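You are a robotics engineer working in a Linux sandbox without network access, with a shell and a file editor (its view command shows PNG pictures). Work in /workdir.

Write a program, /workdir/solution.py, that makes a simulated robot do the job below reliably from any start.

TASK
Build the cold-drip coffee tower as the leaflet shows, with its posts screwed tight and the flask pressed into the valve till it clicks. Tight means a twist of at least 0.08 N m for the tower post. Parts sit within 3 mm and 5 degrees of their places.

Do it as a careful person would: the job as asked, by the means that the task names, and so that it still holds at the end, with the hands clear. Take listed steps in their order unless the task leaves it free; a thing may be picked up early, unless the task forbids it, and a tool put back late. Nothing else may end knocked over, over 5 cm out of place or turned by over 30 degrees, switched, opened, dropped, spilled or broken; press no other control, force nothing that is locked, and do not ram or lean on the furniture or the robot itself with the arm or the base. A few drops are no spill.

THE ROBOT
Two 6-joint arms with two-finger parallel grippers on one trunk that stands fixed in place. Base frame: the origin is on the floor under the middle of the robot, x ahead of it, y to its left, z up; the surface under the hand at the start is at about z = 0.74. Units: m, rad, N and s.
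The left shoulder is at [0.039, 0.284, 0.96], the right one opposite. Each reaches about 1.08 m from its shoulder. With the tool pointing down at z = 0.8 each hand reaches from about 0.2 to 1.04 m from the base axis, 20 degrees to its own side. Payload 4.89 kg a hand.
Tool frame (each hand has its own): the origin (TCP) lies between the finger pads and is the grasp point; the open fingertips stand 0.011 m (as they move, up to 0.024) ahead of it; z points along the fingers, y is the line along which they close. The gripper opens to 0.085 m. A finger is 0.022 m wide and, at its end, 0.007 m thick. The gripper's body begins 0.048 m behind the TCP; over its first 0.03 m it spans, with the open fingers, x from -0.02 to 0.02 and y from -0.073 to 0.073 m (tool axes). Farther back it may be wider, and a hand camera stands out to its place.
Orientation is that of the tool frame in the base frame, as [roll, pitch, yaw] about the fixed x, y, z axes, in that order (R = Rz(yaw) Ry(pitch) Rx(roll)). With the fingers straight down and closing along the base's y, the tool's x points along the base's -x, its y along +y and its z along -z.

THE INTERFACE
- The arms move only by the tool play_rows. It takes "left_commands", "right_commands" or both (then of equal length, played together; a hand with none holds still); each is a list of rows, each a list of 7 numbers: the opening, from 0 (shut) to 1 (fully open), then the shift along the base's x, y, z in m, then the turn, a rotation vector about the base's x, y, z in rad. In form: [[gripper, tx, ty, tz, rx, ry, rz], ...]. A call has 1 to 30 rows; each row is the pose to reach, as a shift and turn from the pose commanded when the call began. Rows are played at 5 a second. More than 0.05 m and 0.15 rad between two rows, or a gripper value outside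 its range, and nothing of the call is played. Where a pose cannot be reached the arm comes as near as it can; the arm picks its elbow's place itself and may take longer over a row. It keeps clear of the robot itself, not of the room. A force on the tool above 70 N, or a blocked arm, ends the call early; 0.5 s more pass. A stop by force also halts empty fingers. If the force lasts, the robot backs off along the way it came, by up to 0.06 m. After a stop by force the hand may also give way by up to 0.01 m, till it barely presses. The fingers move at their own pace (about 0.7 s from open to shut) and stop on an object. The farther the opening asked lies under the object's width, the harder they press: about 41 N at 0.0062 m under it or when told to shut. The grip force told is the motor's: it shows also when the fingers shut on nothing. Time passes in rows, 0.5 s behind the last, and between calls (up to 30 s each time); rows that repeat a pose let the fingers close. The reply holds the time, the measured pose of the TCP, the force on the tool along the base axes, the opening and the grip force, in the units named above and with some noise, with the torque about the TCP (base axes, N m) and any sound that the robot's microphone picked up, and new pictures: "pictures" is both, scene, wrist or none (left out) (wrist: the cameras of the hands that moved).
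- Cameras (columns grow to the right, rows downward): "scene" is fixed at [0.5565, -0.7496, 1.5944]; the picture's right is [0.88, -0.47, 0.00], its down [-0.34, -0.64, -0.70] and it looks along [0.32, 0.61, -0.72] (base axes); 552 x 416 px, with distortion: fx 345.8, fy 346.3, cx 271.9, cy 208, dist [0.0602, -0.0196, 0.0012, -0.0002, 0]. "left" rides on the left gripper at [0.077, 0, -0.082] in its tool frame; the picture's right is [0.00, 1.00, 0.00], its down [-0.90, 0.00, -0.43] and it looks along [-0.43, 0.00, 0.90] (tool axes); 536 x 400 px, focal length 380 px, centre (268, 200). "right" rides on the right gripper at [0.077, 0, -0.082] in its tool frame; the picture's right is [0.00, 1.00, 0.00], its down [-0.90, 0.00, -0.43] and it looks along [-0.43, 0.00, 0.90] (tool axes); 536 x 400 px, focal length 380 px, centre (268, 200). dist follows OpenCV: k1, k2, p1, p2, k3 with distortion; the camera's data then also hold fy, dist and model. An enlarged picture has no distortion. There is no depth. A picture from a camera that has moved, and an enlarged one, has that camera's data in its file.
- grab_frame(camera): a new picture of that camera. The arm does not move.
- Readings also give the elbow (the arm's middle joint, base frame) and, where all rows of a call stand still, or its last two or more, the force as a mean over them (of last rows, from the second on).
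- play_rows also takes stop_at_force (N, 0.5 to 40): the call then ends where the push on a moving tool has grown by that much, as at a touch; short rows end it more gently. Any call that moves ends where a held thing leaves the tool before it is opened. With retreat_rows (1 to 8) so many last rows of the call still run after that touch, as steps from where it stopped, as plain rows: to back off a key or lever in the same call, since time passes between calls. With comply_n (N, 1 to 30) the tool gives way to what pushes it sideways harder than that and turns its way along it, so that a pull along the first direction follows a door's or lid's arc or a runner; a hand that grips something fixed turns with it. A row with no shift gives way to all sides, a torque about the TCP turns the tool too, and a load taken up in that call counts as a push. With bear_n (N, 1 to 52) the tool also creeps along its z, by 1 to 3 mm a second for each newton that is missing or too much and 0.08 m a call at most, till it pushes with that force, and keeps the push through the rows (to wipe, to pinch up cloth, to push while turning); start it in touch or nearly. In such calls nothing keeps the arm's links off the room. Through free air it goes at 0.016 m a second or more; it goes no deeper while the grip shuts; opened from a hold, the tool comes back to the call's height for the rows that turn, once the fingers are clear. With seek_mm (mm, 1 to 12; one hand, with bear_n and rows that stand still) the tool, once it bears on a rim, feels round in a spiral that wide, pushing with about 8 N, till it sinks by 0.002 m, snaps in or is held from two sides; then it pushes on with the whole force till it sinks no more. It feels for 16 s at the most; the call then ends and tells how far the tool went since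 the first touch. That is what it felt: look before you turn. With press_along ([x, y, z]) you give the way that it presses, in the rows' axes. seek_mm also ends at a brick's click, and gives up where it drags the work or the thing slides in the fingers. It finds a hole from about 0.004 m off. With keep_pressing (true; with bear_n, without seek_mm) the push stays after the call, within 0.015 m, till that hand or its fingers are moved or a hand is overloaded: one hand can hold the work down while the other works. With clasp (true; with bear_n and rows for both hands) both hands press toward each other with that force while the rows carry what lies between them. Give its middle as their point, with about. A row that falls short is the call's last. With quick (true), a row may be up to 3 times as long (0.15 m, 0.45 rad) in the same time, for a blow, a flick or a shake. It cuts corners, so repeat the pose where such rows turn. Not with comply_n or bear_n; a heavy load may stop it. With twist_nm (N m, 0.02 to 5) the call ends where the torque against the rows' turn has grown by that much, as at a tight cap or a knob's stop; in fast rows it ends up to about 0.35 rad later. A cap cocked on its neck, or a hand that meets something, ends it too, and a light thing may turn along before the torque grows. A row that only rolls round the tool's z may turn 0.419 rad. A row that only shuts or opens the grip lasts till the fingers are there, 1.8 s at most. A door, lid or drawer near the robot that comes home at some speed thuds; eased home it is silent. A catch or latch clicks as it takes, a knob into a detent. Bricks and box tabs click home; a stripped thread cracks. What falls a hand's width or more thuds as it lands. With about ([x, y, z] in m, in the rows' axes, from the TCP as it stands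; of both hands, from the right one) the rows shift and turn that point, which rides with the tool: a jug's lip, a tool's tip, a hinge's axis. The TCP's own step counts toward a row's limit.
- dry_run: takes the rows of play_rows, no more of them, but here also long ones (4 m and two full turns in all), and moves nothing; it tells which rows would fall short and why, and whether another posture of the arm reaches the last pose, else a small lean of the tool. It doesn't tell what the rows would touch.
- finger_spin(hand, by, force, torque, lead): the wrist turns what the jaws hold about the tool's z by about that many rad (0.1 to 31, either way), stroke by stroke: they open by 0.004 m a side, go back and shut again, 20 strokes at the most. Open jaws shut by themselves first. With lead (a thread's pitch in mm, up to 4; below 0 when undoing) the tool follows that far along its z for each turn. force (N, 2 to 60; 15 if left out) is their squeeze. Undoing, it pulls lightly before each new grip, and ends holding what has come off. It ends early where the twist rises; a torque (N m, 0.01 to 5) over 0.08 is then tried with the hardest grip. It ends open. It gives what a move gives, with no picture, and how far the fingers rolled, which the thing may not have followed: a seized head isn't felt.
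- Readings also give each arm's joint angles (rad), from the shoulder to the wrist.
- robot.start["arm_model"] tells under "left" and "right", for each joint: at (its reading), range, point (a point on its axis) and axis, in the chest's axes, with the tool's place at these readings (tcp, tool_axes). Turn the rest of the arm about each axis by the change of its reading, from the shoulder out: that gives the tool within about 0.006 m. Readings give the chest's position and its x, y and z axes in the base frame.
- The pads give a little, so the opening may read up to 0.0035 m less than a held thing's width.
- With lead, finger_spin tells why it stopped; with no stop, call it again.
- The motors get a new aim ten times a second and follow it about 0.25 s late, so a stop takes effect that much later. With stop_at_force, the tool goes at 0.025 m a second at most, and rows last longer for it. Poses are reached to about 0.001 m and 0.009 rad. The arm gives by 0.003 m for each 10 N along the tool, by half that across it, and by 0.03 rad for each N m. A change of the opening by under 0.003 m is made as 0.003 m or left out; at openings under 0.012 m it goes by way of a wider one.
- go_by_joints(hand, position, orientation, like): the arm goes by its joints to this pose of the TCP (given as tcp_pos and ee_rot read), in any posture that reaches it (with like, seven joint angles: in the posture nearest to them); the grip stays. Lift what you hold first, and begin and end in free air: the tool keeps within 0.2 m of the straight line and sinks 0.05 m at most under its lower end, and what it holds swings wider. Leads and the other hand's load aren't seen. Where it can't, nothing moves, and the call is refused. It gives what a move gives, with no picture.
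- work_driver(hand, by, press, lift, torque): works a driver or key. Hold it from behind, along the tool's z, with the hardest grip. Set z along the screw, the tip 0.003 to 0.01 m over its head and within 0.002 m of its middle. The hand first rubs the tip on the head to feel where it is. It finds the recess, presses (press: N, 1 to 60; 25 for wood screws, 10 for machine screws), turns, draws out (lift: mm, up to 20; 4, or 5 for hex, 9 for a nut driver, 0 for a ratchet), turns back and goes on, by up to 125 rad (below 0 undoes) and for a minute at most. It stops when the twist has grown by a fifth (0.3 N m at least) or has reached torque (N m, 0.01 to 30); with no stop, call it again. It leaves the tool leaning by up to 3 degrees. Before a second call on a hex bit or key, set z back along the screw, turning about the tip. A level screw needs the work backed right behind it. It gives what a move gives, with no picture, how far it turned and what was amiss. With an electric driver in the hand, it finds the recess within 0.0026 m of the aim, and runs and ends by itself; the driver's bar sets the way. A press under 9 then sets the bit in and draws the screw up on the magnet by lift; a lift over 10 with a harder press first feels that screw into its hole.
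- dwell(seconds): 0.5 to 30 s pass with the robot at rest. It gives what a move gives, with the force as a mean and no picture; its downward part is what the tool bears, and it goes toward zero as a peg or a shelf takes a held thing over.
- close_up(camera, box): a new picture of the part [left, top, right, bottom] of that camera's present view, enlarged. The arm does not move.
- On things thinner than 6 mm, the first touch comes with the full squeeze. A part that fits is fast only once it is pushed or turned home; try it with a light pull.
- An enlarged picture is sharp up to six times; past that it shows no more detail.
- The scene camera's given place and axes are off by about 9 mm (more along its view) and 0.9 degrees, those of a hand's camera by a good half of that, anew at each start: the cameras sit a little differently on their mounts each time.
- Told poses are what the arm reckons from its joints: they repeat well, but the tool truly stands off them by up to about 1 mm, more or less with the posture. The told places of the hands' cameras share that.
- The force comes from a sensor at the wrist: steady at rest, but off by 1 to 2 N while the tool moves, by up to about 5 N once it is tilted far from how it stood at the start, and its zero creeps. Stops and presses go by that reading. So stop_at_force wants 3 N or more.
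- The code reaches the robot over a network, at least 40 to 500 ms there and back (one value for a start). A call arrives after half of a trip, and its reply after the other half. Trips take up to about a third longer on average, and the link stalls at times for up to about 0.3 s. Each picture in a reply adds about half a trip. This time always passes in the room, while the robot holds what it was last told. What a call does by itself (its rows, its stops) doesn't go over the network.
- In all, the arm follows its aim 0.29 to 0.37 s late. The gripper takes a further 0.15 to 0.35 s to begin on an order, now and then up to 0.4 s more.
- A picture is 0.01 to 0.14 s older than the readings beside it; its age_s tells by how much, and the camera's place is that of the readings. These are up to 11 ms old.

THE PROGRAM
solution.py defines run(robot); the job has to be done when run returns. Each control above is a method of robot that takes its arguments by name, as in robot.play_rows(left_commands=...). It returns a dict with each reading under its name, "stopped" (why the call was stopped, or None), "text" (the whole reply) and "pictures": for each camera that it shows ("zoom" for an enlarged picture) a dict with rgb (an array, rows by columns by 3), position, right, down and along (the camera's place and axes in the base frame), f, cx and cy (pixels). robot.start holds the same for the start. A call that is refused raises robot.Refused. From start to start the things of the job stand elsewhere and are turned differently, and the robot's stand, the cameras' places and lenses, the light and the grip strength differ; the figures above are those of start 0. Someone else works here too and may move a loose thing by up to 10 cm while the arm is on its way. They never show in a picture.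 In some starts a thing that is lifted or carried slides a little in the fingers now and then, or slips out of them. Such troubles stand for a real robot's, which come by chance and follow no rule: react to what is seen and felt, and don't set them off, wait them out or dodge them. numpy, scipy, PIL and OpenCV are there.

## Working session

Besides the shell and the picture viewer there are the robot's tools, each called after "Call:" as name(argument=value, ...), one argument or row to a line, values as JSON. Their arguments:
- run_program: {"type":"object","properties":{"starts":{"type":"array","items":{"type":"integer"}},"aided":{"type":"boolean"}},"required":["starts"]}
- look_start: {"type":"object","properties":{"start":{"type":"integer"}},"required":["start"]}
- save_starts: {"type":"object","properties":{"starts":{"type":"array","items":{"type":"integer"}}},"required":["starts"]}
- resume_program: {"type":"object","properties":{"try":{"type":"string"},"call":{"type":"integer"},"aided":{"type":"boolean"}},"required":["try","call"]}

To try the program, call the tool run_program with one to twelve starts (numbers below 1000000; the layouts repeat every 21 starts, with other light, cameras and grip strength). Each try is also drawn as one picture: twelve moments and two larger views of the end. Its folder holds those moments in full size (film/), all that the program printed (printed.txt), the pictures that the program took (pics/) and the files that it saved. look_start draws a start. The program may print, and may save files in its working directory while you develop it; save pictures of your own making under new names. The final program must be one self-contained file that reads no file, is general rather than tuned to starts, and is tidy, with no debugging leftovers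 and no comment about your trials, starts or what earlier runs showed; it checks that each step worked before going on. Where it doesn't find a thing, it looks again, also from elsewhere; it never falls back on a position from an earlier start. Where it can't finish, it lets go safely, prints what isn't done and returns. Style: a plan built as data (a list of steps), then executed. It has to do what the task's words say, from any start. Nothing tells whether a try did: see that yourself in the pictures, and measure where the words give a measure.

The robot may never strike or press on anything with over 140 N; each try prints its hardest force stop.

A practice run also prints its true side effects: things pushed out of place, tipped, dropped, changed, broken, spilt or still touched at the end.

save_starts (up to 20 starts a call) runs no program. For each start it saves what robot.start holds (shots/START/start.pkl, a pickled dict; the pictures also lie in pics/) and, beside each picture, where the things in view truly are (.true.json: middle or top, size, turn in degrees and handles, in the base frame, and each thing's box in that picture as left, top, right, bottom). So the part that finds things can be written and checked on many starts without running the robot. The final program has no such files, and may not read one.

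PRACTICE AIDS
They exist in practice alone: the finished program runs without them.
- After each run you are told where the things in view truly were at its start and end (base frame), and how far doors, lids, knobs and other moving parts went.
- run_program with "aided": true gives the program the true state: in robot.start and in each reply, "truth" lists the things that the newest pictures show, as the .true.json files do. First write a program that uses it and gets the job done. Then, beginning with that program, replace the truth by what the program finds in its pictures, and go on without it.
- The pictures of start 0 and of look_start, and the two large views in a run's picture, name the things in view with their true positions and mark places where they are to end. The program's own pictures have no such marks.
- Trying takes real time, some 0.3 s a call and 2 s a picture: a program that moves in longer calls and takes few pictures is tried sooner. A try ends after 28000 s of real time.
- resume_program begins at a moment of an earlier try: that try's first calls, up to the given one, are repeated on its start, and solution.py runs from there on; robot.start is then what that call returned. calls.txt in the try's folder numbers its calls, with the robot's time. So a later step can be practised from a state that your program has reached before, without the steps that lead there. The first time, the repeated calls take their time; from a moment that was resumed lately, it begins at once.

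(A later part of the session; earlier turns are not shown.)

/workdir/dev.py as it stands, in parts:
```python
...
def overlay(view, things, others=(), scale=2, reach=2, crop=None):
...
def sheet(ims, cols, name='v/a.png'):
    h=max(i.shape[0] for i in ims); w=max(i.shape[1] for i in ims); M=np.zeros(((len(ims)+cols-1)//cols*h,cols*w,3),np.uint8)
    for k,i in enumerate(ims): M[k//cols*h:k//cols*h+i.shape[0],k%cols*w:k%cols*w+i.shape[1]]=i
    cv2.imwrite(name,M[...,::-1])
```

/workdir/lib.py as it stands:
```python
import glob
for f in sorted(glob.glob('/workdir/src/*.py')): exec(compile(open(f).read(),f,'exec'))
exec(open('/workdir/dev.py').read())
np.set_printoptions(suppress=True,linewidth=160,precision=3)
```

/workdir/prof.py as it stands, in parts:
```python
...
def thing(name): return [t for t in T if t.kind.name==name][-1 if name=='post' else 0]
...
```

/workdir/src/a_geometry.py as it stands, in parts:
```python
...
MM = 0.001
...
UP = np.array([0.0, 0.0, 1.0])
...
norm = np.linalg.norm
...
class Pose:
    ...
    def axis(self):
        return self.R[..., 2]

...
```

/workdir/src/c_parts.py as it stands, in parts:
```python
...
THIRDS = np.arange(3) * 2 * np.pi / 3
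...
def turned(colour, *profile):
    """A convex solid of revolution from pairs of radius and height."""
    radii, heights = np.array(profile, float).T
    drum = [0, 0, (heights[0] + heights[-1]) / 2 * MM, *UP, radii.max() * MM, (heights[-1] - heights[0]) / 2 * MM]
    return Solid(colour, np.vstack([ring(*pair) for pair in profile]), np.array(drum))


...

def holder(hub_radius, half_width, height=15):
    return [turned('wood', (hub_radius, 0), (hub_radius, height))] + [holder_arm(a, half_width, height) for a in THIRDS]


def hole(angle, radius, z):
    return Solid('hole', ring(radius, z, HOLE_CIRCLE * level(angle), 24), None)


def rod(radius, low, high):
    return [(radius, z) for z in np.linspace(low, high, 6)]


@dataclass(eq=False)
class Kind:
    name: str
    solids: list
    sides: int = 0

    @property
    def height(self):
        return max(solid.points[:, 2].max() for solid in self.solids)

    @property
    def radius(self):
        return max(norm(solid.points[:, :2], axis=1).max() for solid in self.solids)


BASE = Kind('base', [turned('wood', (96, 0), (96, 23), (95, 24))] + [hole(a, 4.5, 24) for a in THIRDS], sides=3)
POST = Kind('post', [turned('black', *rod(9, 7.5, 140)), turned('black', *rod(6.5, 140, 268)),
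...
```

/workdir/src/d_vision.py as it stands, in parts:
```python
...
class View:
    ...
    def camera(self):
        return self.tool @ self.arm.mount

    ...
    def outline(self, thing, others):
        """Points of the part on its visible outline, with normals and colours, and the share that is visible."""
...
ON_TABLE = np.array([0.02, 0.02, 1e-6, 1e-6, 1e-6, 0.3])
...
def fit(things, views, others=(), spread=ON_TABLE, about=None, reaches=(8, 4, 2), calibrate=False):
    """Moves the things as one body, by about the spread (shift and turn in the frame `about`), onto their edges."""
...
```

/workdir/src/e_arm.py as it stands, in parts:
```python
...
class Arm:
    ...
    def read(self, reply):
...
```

View /workdir/v/a.png

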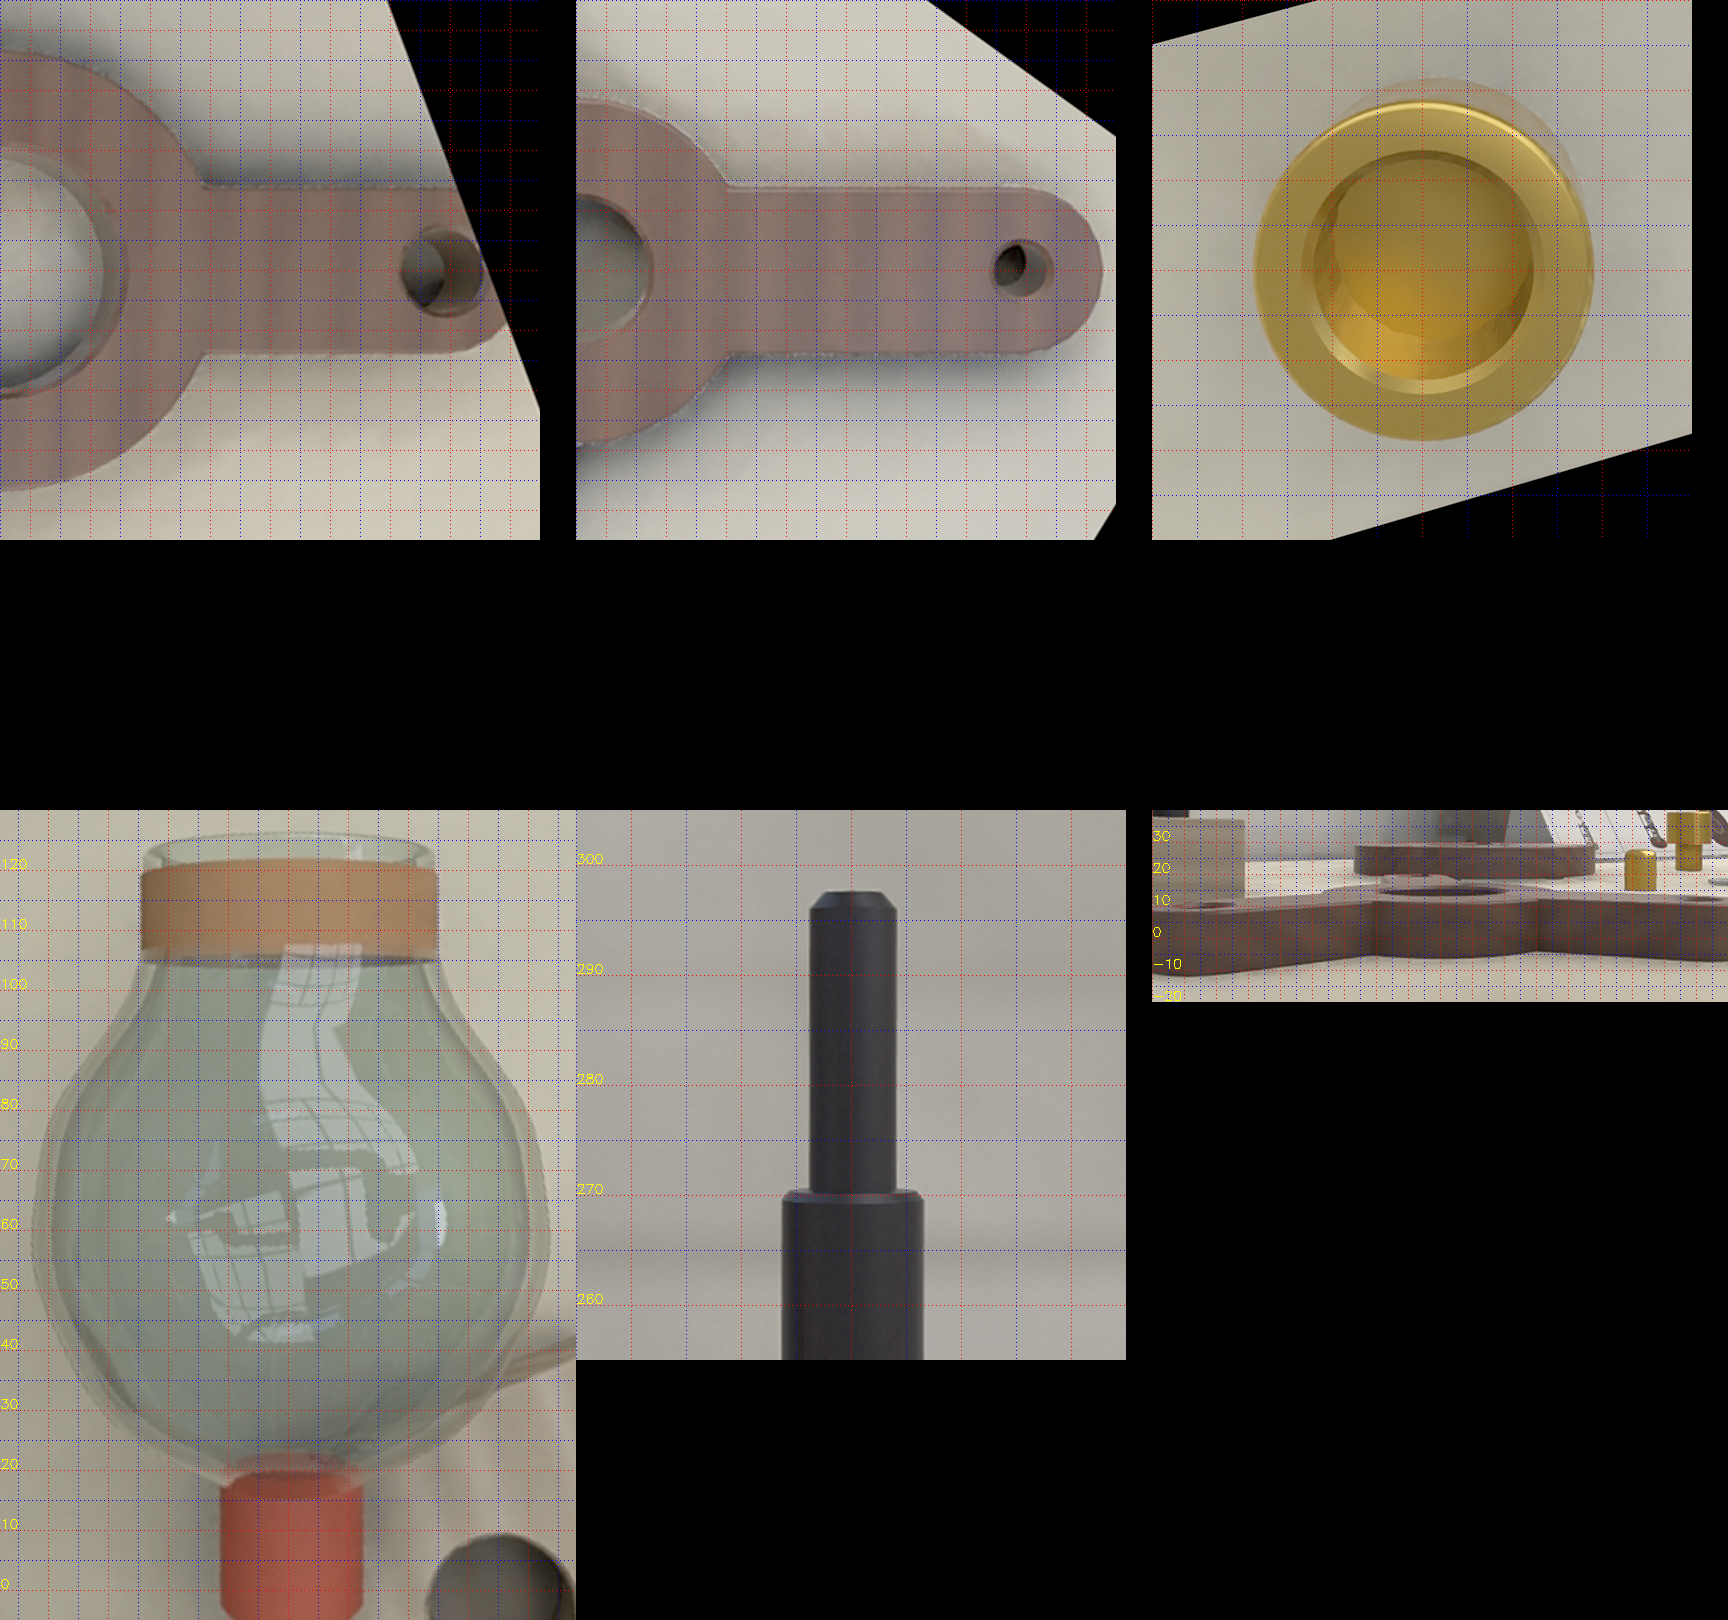

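```bash
cd /workdir && python3 - <<'E'
s=open('src/c_parts.py').read()
old=s[s.index("BASE = Kind("):s.index("@dataclass(eq=False)\nclass Thing")]
new='''BASE = Kind('base', [turned('wood', (96, 0), (96, 22.5), (95.5, 23.5), (94.5, 24))]
            + [hole(angle, 4.5, 24) for angle in THIRDS], sides=3)
POST = Kind('post', [turned('black', *rod(9, 7.5, 134.5)), turned('black', *rod(6.5, 134.5, 269), (5.5, 270)),
                     turned('black', (4, 270), (4, 295.5), (2.7, 297))])
CARAFE = Kind('carafe', [turned('glass', (34, 3), (34, 37), (21, 79)), turned('tan', (24.5, 80.5), (24.5, 97))], 100)
FUNNEL = Kind('funnel', [turned('white', (20.3, 0), (20.3, 7)), turned('white', (27, 7), (27, 21), (26, 22))])
LARGE_HOLDER = Kind('large holder', holder(36.7), sides=3)
SMALL_HOLDER = Kind('small holder', holder(28.6), sides=3)
CUP = Kind('cup', [turned('grounds', (24.8, 21), (24.8, 74)), turned('glass', (25, 74), (25, 98))])
SPREADER = Kind('spreader', [turned('steel', (24, 0), (24, 3)), turned('steel', (6, 3), (6, 43), (5, 44))])
FINIAL = Kind('finial', [turned('brass', (9, 0), (9, 18.5), (8.5, 20.7), (7.2, 22.3), (4.5, 23.2))])
VALVE = Kind('valve', [turned('brass', (11.5, 0), (11.5, 24)), turned('brass', (19, 24), (19, 51.2), (18.2, 52))])
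FLASK = Kind('flask', [turned('red', (12, 0), (12, 20)),
                       turned('glass', *[(40 * np.sin(a), 61.5 - 40 * np.cos(a)) for a in np.linspace(0.2, 2.5, 14)]),
                       turned('tan', (24.5, 106.5), (24.5, 122))], 125)
LID = Kind('lid', [turned('wood', (20.3, 0), (20.3, 8)), turned('wood', (26, 8), (26, 17.3), (25.1, 19.2), (23, 20))])


'''
s=s.replace(old,new)
s=s.replace("def holder(hub_radius, half_width, height=15):","def holder(hub_radius, half_width=13.8, height=15):")
old=s[s.index("@dataclass(eq=False)\nclass Kind"):s.index("BASE = Kind(")]
new='''class Kind:
    """A kind of part. It is round, or looks the same from a number of sides."""

    def __init__(self, name, solids, height=0, sides=0):
        self.name, self.solids, self.sides = name, solids, sides
        self.points = np.vstack([solid.points for solid in solids])
        self.height = max(height * MM, self.points[:, 2].max())
        self.radius = norm(self.points[:, :2], axis=1).max()


'''
s=s.replace(old,new)
s=s.replace('''    """A convex solid of revolution from pairs of radius and height."""
    radii, heights = np.array(profile, float).T
    drum = [0, 0, (heights[0] + heights[-1]) / 2 * MM, *UP, radii.max() * MM, (heights[-1] - heights[0]) / 2 * MM]
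''','''    """A convex solid of revolution from pairs of radius and height. Glass shows by its inner wall."""
    radii, heights = np.array(profile, float).T * MM
    wall = 3 * MM if colour in ('glass', 'grounds', 'tan') else 0
    drum = [0, 0, (heights[0] + heights[-1]) / 2, *UP, radii.max() + wall, np.ptp(heights) / 2 + wall]
''')
open('src/c_parts.py','w').write(s)
E
cat > t.py <<'E'
__name__='x'; exec(open('prof.py').read())
ims=[]
for n in ('carafe','cup','flask','funnel','valve','lid'):
    t=thing(n); W=[v for v in V if not v.name.endswith('_z') and v.camera.axis[2]<-0.6 and v.outline(t,T)[1]>0.8 and v.arm.side=='right']
    print(n,fit([t],W,T,spread=np.array([.01,.01,.002,.1,.1,.1]) if n=='flask' else ON_TABLE),np.degrees(t.pose.tilt),t.pose.p)
    W=sorted(W,key=lambda v:norm(v.camera.p-t.pose.p))
    for v in (W[:2]+W[-2:] if n in('carafe','cup','flask') else W[:1]):
        d=norm(v.camera.p-t.pose.p); ims.append(overlay(v,[t],T,scale=min(4,d*(6 if n=='flask' else 8)),crop=400))
sheet(ims,4)
E
python3 t.py
```

```text
carafe Match(seen=np.float64(1.0), support=np.float64(0.5888324873096447)) 1.2074182697257333e-06 [ 0.734 -0.096  0.74 ]
cup Match(seen=np.float64(1.0), support=np.float64(0.6025641025641025)) 0.0 [ 0.763 -0.21   0.74 ]
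flask Match(seen=np.float64(1.0), support=np.float64(0.45774647887323944)) 80.57161417697117 [ 0.776 -0.311  0.773]
funnel Match(seen=np.float64(1.0), support=np.float64(0.9636363636363636)) 8.537736462515939e-07 [ 0.638 -0.314  0.74 ]
valve Match(seen=np.float64(1.0), support=np.float64(0.8547008547008547)) 1.2074182697257333e-06 [ 0.862 -0.067  0.74 ]
lid Match(seen=np.float64(1.0), support=np.float64(1.0)) 8.537736462515939e-07 [ 0.894 -0.313  0.74 ]
```

View /workdir/v/a.png

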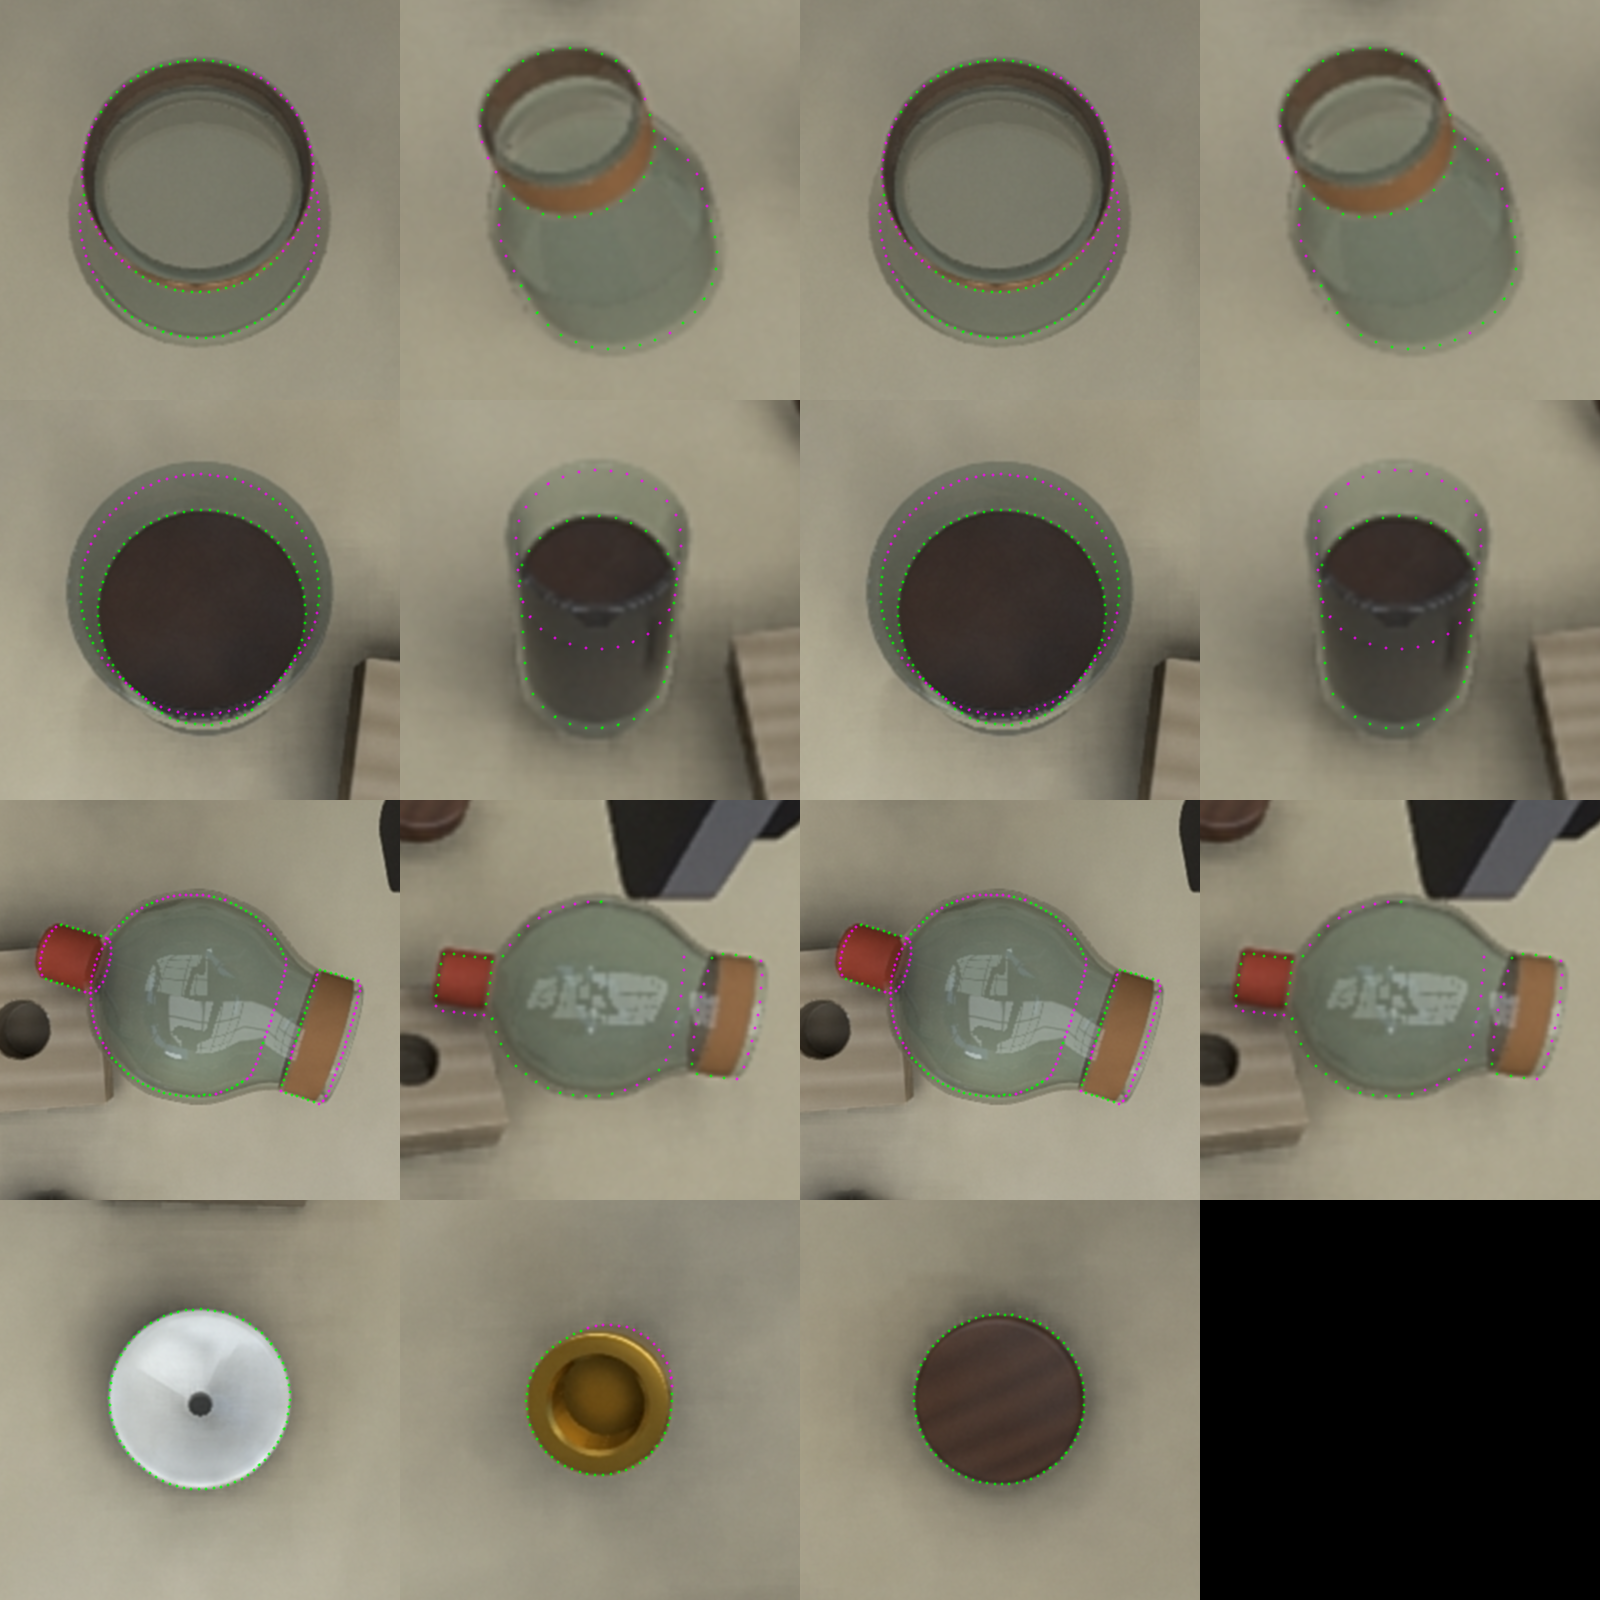

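```bash
cd /workdir; ls; cat build.sh; cat lib.py; cat src/a_geometry.py src/b_robot_shape.py
```

```text
__pycache__
base_lib.py
build.sh
col.py
dev.py
exp1.py
exp2.py
exp3.py
fixL0.npy
k.py
kin.py
lib.py
mont.py
pics
prof.py
runs
shots
solution.py
src
start0
t.py
tools_list.py
v
vis0.py
#!/bin/bash
# ./build.sh [extra files]: concatenates the sources into solution.py
cd /workdir; out=solution.py; : > $out
for f in "$@"; do [ -s $out ] && printf '\n\n' >> $out; cat $f >> $out; done
python3 -m py_compile $out
import glob
for f in sorted(glob.glob('/workdir/src/*.py')): exec(compile(open(f).read(),f,'exec'))
exec(open('/workdir/dev.py').read())
np.set_printoptions(suppress=True,linewidth=160,precision=3)
"""Builds the cold-drip coffee tower of the leaflet with two arms and their hand cameras."""
import heapq
from dataclasses import dataclass, field

import cv2
import numpy as np
from scipy.ndimage import gaussian_filter1d, map_coordinates
from scipy.optimize import least_squares
from scipy.spatial.transform import Rotation, Slerp

# ---------------------------------------------------------------- frames

MM = 0.001
TABLE = 0.74
UP = np.array([0.0, 0.0, 1.0])
FINGERS_DOWN = np.diag([-1.0, 1.0, -1.0])
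norm = np.linalg.norm


class Trouble(Exception):
    """A step did not go as planned."""


def turn(vector):
    return Rotation.from_rotvec(vector).as_matrix()


def turn_of(matrix):
    return Rotation.from_matrix(matrix).as_rotvec()


def yawed(angle):
    return turn(np.multiply.outer(angle, UP))


def pitched(angle):
    return turn(np.multiply.outer(angle, [0.0, -1.0, 0.0]))


def level(angle):
    return np.array([np.cos(angle), np.sin(angle), 0.0])


def bearing(vector):
    return np.arctan2(vector[1], vector[0])


def wrapped(angle, period=2 * np.pi):
    return (angle + period / 2) % period - period / 2


def swing(start, end):
    """The smallest rotation that takes one unit vector to another."""
    axis = np.cross(start, end)
    if norm(axis) < 1e-9:
        return np.eye(3) if start @ end > 0 else turn([np.pi, 0, 0])
    return turn(axis / norm(axis) * np.arctan2(norm(axis), start @ end))


@dataclass
class Pose:
    """A place and an orientation, or a stack of them."""
    p: np.ndarray
    R: np.ndarray = field(default_factory=lambda: np.eye(3))

    def __matmul__(self, other):
        return Pose(self.p + np.einsum('...ij,...j->...i', self.R, other.p), self.R @ other.R)

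    def __getitem__(self, index):
        return Pose(self.p[index], self.R[index])

    def inverse(self):
        back = np.swapaxes(self.R, -1, -2)
        return Pose(-np.einsum('...ij,...j->...i', back, self.p), back)

    def shifted(self, by):
        return Pose(self.p + by, self.R)

    def place(self, points):
        return np.asarray(points) @ np.swapaxes(self.R, -1, -2) + (self.p if self.p.ndim == 1 else self.p[:, None])

    @property
    def axis(self):
        return self.R[..., 2]

    @property
    def yaw(self):
        return bearing(self.R[:, 0])

    @property
    def tilt(self):
        return np.arccos(np.clip(self.R[2, 2], -1, 1))


def stacked(poses):
    return Pose(np.array([pose.p for pose in poses]), np.array([pose.R for pose in poses]))


# ---------------------------------------------------------------- the robot's shape and reach

SIDES = {'left': 1.0, 'right': -1.0}
SHOULDER = np.array([0.06, -0.42, 0.96])
UPPER_ARM, FOREARM, WRIST_ASIDE, WRIST_LINK, TOOL_LENGTH = 0.425, 0.392, 0.134, 0.100, 0.242
JOINT_LOW = np.array([-2.5, -1.2, 0.30, -0.9, 0.50, -2.88])
JOINT_HIGH = np.array([2.5, 1.8, 2.62, 4.6, 2.64, 2.88])
FULL_OPENING = 0.085
CAMERA = Pose(np.array([0.077, 0.0, -0.082]), pitched(np.arcsin(0.43)) @ yawed(np.pi / 2))
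LINK_RADII = np.array([0.045] * 4 + [0.041] * 8)


def shoulder(side):
    return SHOULDER * [1, -SIDES[side], 1]


def posture(side, tools):
    """Joint angles (nan where out of reach) and the middles of the spheres that make up the links."""
    mirror = np.array([1.0, -SIDES[side], 1.0])
    R = tools.R * np.outer(mirror, mirror)
    z = R[:, :, 2]
    wrist = tools.p * mirror - TOOL_LENGTH * z - SHOULDER
    with np.errstate(invalid='ignore'):
        pan = np.arctan2(wrist[:, 1], wrist[:, 0]) - np.arcsin(WRIST_ASIDE / np.hypot(wrist[:, 0], wrist[:, 1]))
        ahead = np.stack([np.cos(pan), np.sin(pan), 0 * pan], 1)
        aside = np.cross(UP, ahead)
        pitch = np.arctan2((z * ahead).sum(1), -z[:, 2])
        link = np.cos(pitch)[:, None] * ahead + np.sin(pitch)[:, None] * UP
        knuckle = wrist - WRIST_LINK * link
        out, high = (knuckle * ahead).sum(1), knuckle[:, 2]
        bend = np.arccos((out ** 2 + high ** 2 - UPPER_ARM ** 2 - FOREARM ** 2) / (2 * UPPER_ARM * FOREARM))
        lean = np.arctan2(out, high) - np.arctan2(FOREARM * np.sin(bend), UPPER_ARM + FOREARM * np.cos(bend))
        joints = np.stack([pan, lean, bend, lean + bend + pitch, np.arccos(np.clip((z * aside).sum(1), -1, 1)),
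                           np.arctan2((link * R[:, :, 1]).sum(1), -(link * R[:, :, 0]).sum(1))], 1)
    elbow = UPPER_ARM * (np.sin(lean)[:, None] * ahead + np.cos(lean)[:, None] * UP) + 0.007 * aside
    end = knuckle - 0.127 * aside
    middles = [end + share * (elbow - end) for share in (0.12, 0.26, 0.42, 0.6)]
    middles += [end + offset * aside for offset in (-0.025, 0.02, 0.07)]
    middles += [knuckle + offset * link for offset in (-0.025, 0.015, 0.055)] + [wrist, wrist - 0.025 * z]
    return joints, (np.stack(middles, 1) + SHOULDER) * mirror


def joint_slack(joints):
    return np.nan_to_num(np.minimum(joints - JOINT_LOW, JOINT_HIGH - joints).min(1), nan=-1.0)


def fingertip(opening):
    """How far the fingertips stand ahead of the tool's origin."""
    return np.sqrt(0.05715 ** 2 - (opening / 2 - 0.0057) ** 2) - 0.0327


def hand_spheres(opening):
    """Rows of x, y, z and radius in the tool's frame."""
    half, tip = opening / 2 / MM, fingertip(opening) / MM
    spheres = [(0, 0, z, 39) for z in (-135, -160, -190, -215)]
    spheres += [(0, y, z, 18) for y, z in ((0, -66), (-24, -88), (24, -88))]
    spheres += [(28 * np.cos(a), 28 * np.sin(a), -114, 10) for a in np.arange(0.4, 6.3, 0.785)]
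    spheres += [(-46, y, z, 10) for y in (-10, 10) for z in (-92, -115)]
    spheres += [(80, 0, -103, 20), (55, 0, -116, 8)]
    for sign in (-1, 1):
        spheres += [(x, sign * (half + 3.5), tip - 3.5, 3.8) for x in (-7.5, 7.5)]
        spheres += [(x, sign * (half + 7), tip - back, 7) for x in (-4, 4) for back in (14, 30)]
        spheres += [(x, sign * (half + 10), tip - 46, 9) for x in (-8, 8)]
        low, high = np.array([half + 28, tip - 52]), np.array([58 + half / 7, -68 - half / 2.2])
        for y, z in (low, (low + high) / 2, high):
            spheres += [(x, sign * y, z, 8) for x in (-7, 7)]
    return np.array(spheres, float) * MM


def depth_outside(points, drums):
    """Distance of points from the nearest of some cylinders (rows of middle, axis, radius and half length)."""
    if not len(drums):
        return np.ones(points.shape[:-1])
    flat = points.reshape(-1, 3)
    middles, axes = drums[:, :3], drums[:, 3:6]
    along = flat @ axes.T - (middles * axes).sum(1)
    squared = (flat ** 2).sum(1)[:, None] - 2 * flat @ middles.T + (middles ** 2).sum(1)
    out = np.sqrt(np.maximum(squared - along ** 2, 0)) - drums[:, 6]
    over = np.abs(along) - drums[:, 7]
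    depth = np.where((out > 0) & (over > 0), np.hypot(out, over), np.maximum(out, over))
    return depth.min(1).reshape(points.shape[:-1])


@dataclass
class Space:
    """What an arm has to keep clear of, and the spheres that ride with its tool."""
    side: str
    drums: np.ndarray
    spheres: np.ndarray

    def clearance(self, tools, table=True):
        """The smallest gap at each of the poses; -1 where the arm can't take the pose."""
        joints, links = posture(self.side, tools)
        gaps = np.full(len(joints), -1.0)
        radii = np.r_[self.spheres[:, 3], LINK_RADII]
        usable = np.flatnonzero(joint_slack(joints) > 0)
        for part in np.array_split(usable, len(usable) // 100 + 1):
            hand = tools[part].place(self.spheres[:, :3])
            points = np.concatenate([hand, links[part]], 1)
            depth = depth_outside(points, self.drums)
            if table:
                depth = np.minimum(depth, points[..., 2] - TABLE)
            own = norm(hand[:, :, None] - links[part, None, :5], axis=-1) - self.spheres[:, 3:] - LINK_RADII[:5]
            gaps[part] = np.minimum((depth - radii).min(1), own.min((1, 2), initial=1.0))
        return gaps


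# ---------------------------------------------------------------- routes

ROOMY = 0.025


def straight(start, end, step=0.01):
    count = int(max(norm(end.p - start.p) / step, norm(turn_of(end.R @ start.R.T)) / 0.1)) + 2
    share = np.linspace(0, 1, count)[:, None]
    return Pose(start.p + share * (end.p - start.p), turn(share * turn_of(end.R @ start.R.T)) @ start.R)


def find_route(space, start, goal):
    """A clear chain of tool poses. It turns about the vertical as far as it can, so that a load stays upright."""
    change = goal.R @ start.R.T
    lean = turn_of(swing(change.T @ UP, UP))
    twist = turn_of(change @ turn(lean).T)[2]
    ends = stacked([start, goal])
    joints = posture(space.side, ends)[0]
    wanted = SIDES[space.side] * np.nan_to_num(np.diff(joints[:, 5] - joints[:, 0])[0])
    twist = min(twist + 2 * np.pi * np.arange(-1, 2), key=lambda angle: abs(angle - wanted))
    sweep = 0.08 * (abs(twist) + norm(lean))
    end_gaps = space.clearance(ends)

    def poses(states):
        return Pose(states[:, :3], yawed(states[:, 3] * twist) @ turn(states[:, 3:] * lean) @ start.R)

    def is_clear(states):
        need = np.full(len(states), ROOMY)
        for end, gap in zip(ends.p, end_gaps):
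            need = np.minimum(need, max(gap - 0.002, -0.004) + 0.2 * norm(states[:, :3] - end, axis=1))
        return space.clearance(poses(states)) >= need

    def between(a, b):
        count = int(max(norm(b[:3] - a[:3]) / 0.012, abs(b[3] - a[3]) * sweep / 0.008)) + 2
        return np.linspace(a, b, count)

    nodes = np.array([[*start.p, 0], [*goal.p, 1]])
    if is_clear(between(*nodes)[1:]).all():
        return poses(between(*nodes))
    random = np.random.default_rng(0)
    checked = {}
    extra = [[*(end + rise * UP), share] for end in ends.p for rise in (0, 0.04, 0.09, 0.15, 0.22, 0.3)
             for share in (0, 0.5, 1)]
    for spread in (0.08, 0.2, 0.3):
        cloud = random.uniform([*(ends.p.min(0) - spread), -0.2], [*(ends.p.max(0) + spread), 1.2], (250, 4))
        cloud[:, 3] = cloud[:, 3].clip(0, 1)
        cloud = np.array(extra + list(cloud))
        cloud = cloud[(cloud[:, 0] > 0.42) & (cloud[:, 0] < max(0.95, *ends.p[:, 0]) + 0.001)]
        nodes, extra = np.vstack([nodes, cloud[is_clear(cloud)][:110]]), []
        chain = cheapest_chain(nodes * [1, 1, 1, sweep], checked,
                               lambda i, j: is_clear(between(nodes[i], nodes[j])[1:]).all())
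        if chain:
            return poses(np.vstack([nodes[:1]] + [between(nodes[i], nodes[j])[1:] for i, j in zip(chain, chain[1:])]))
    raise Trouble('no clear way for the %s arm' % space.side)


def cheapest_chain(nodes, checked, is_open, budget=500):
    """A* from node 0 to node 1 over all links, which are only checked when they are needed."""
    cost = norm(nodes[:, None] - nodes, axis=-1) + 0.02
    queue, came_from = [(0.0, 0.0, 0, None)], {}
    while queue and budget:
        _, so_far, node, before = heapq.heappop(queue)
        if node in came_from:
            continue
        if before is not None:
            if (before, node) not in checked:
                checked[before, node] = is_open(before, node)
                budget -= 1
            if not checked[before, node]:
                continue
        came_from[node] = before
        if node == 1:
            chain = [1]
            while chain[0]:
                chain.insert(0, came_from[chain[0]])
            return chain
        for other in range(len(nodes)):
            if other not in came_from:
                total = so_far + cost[node, other]
                heapq.heappush(queue, (total + 1.3 * cost[other, 1] * (other != 1), total, other, node))
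    return None
```

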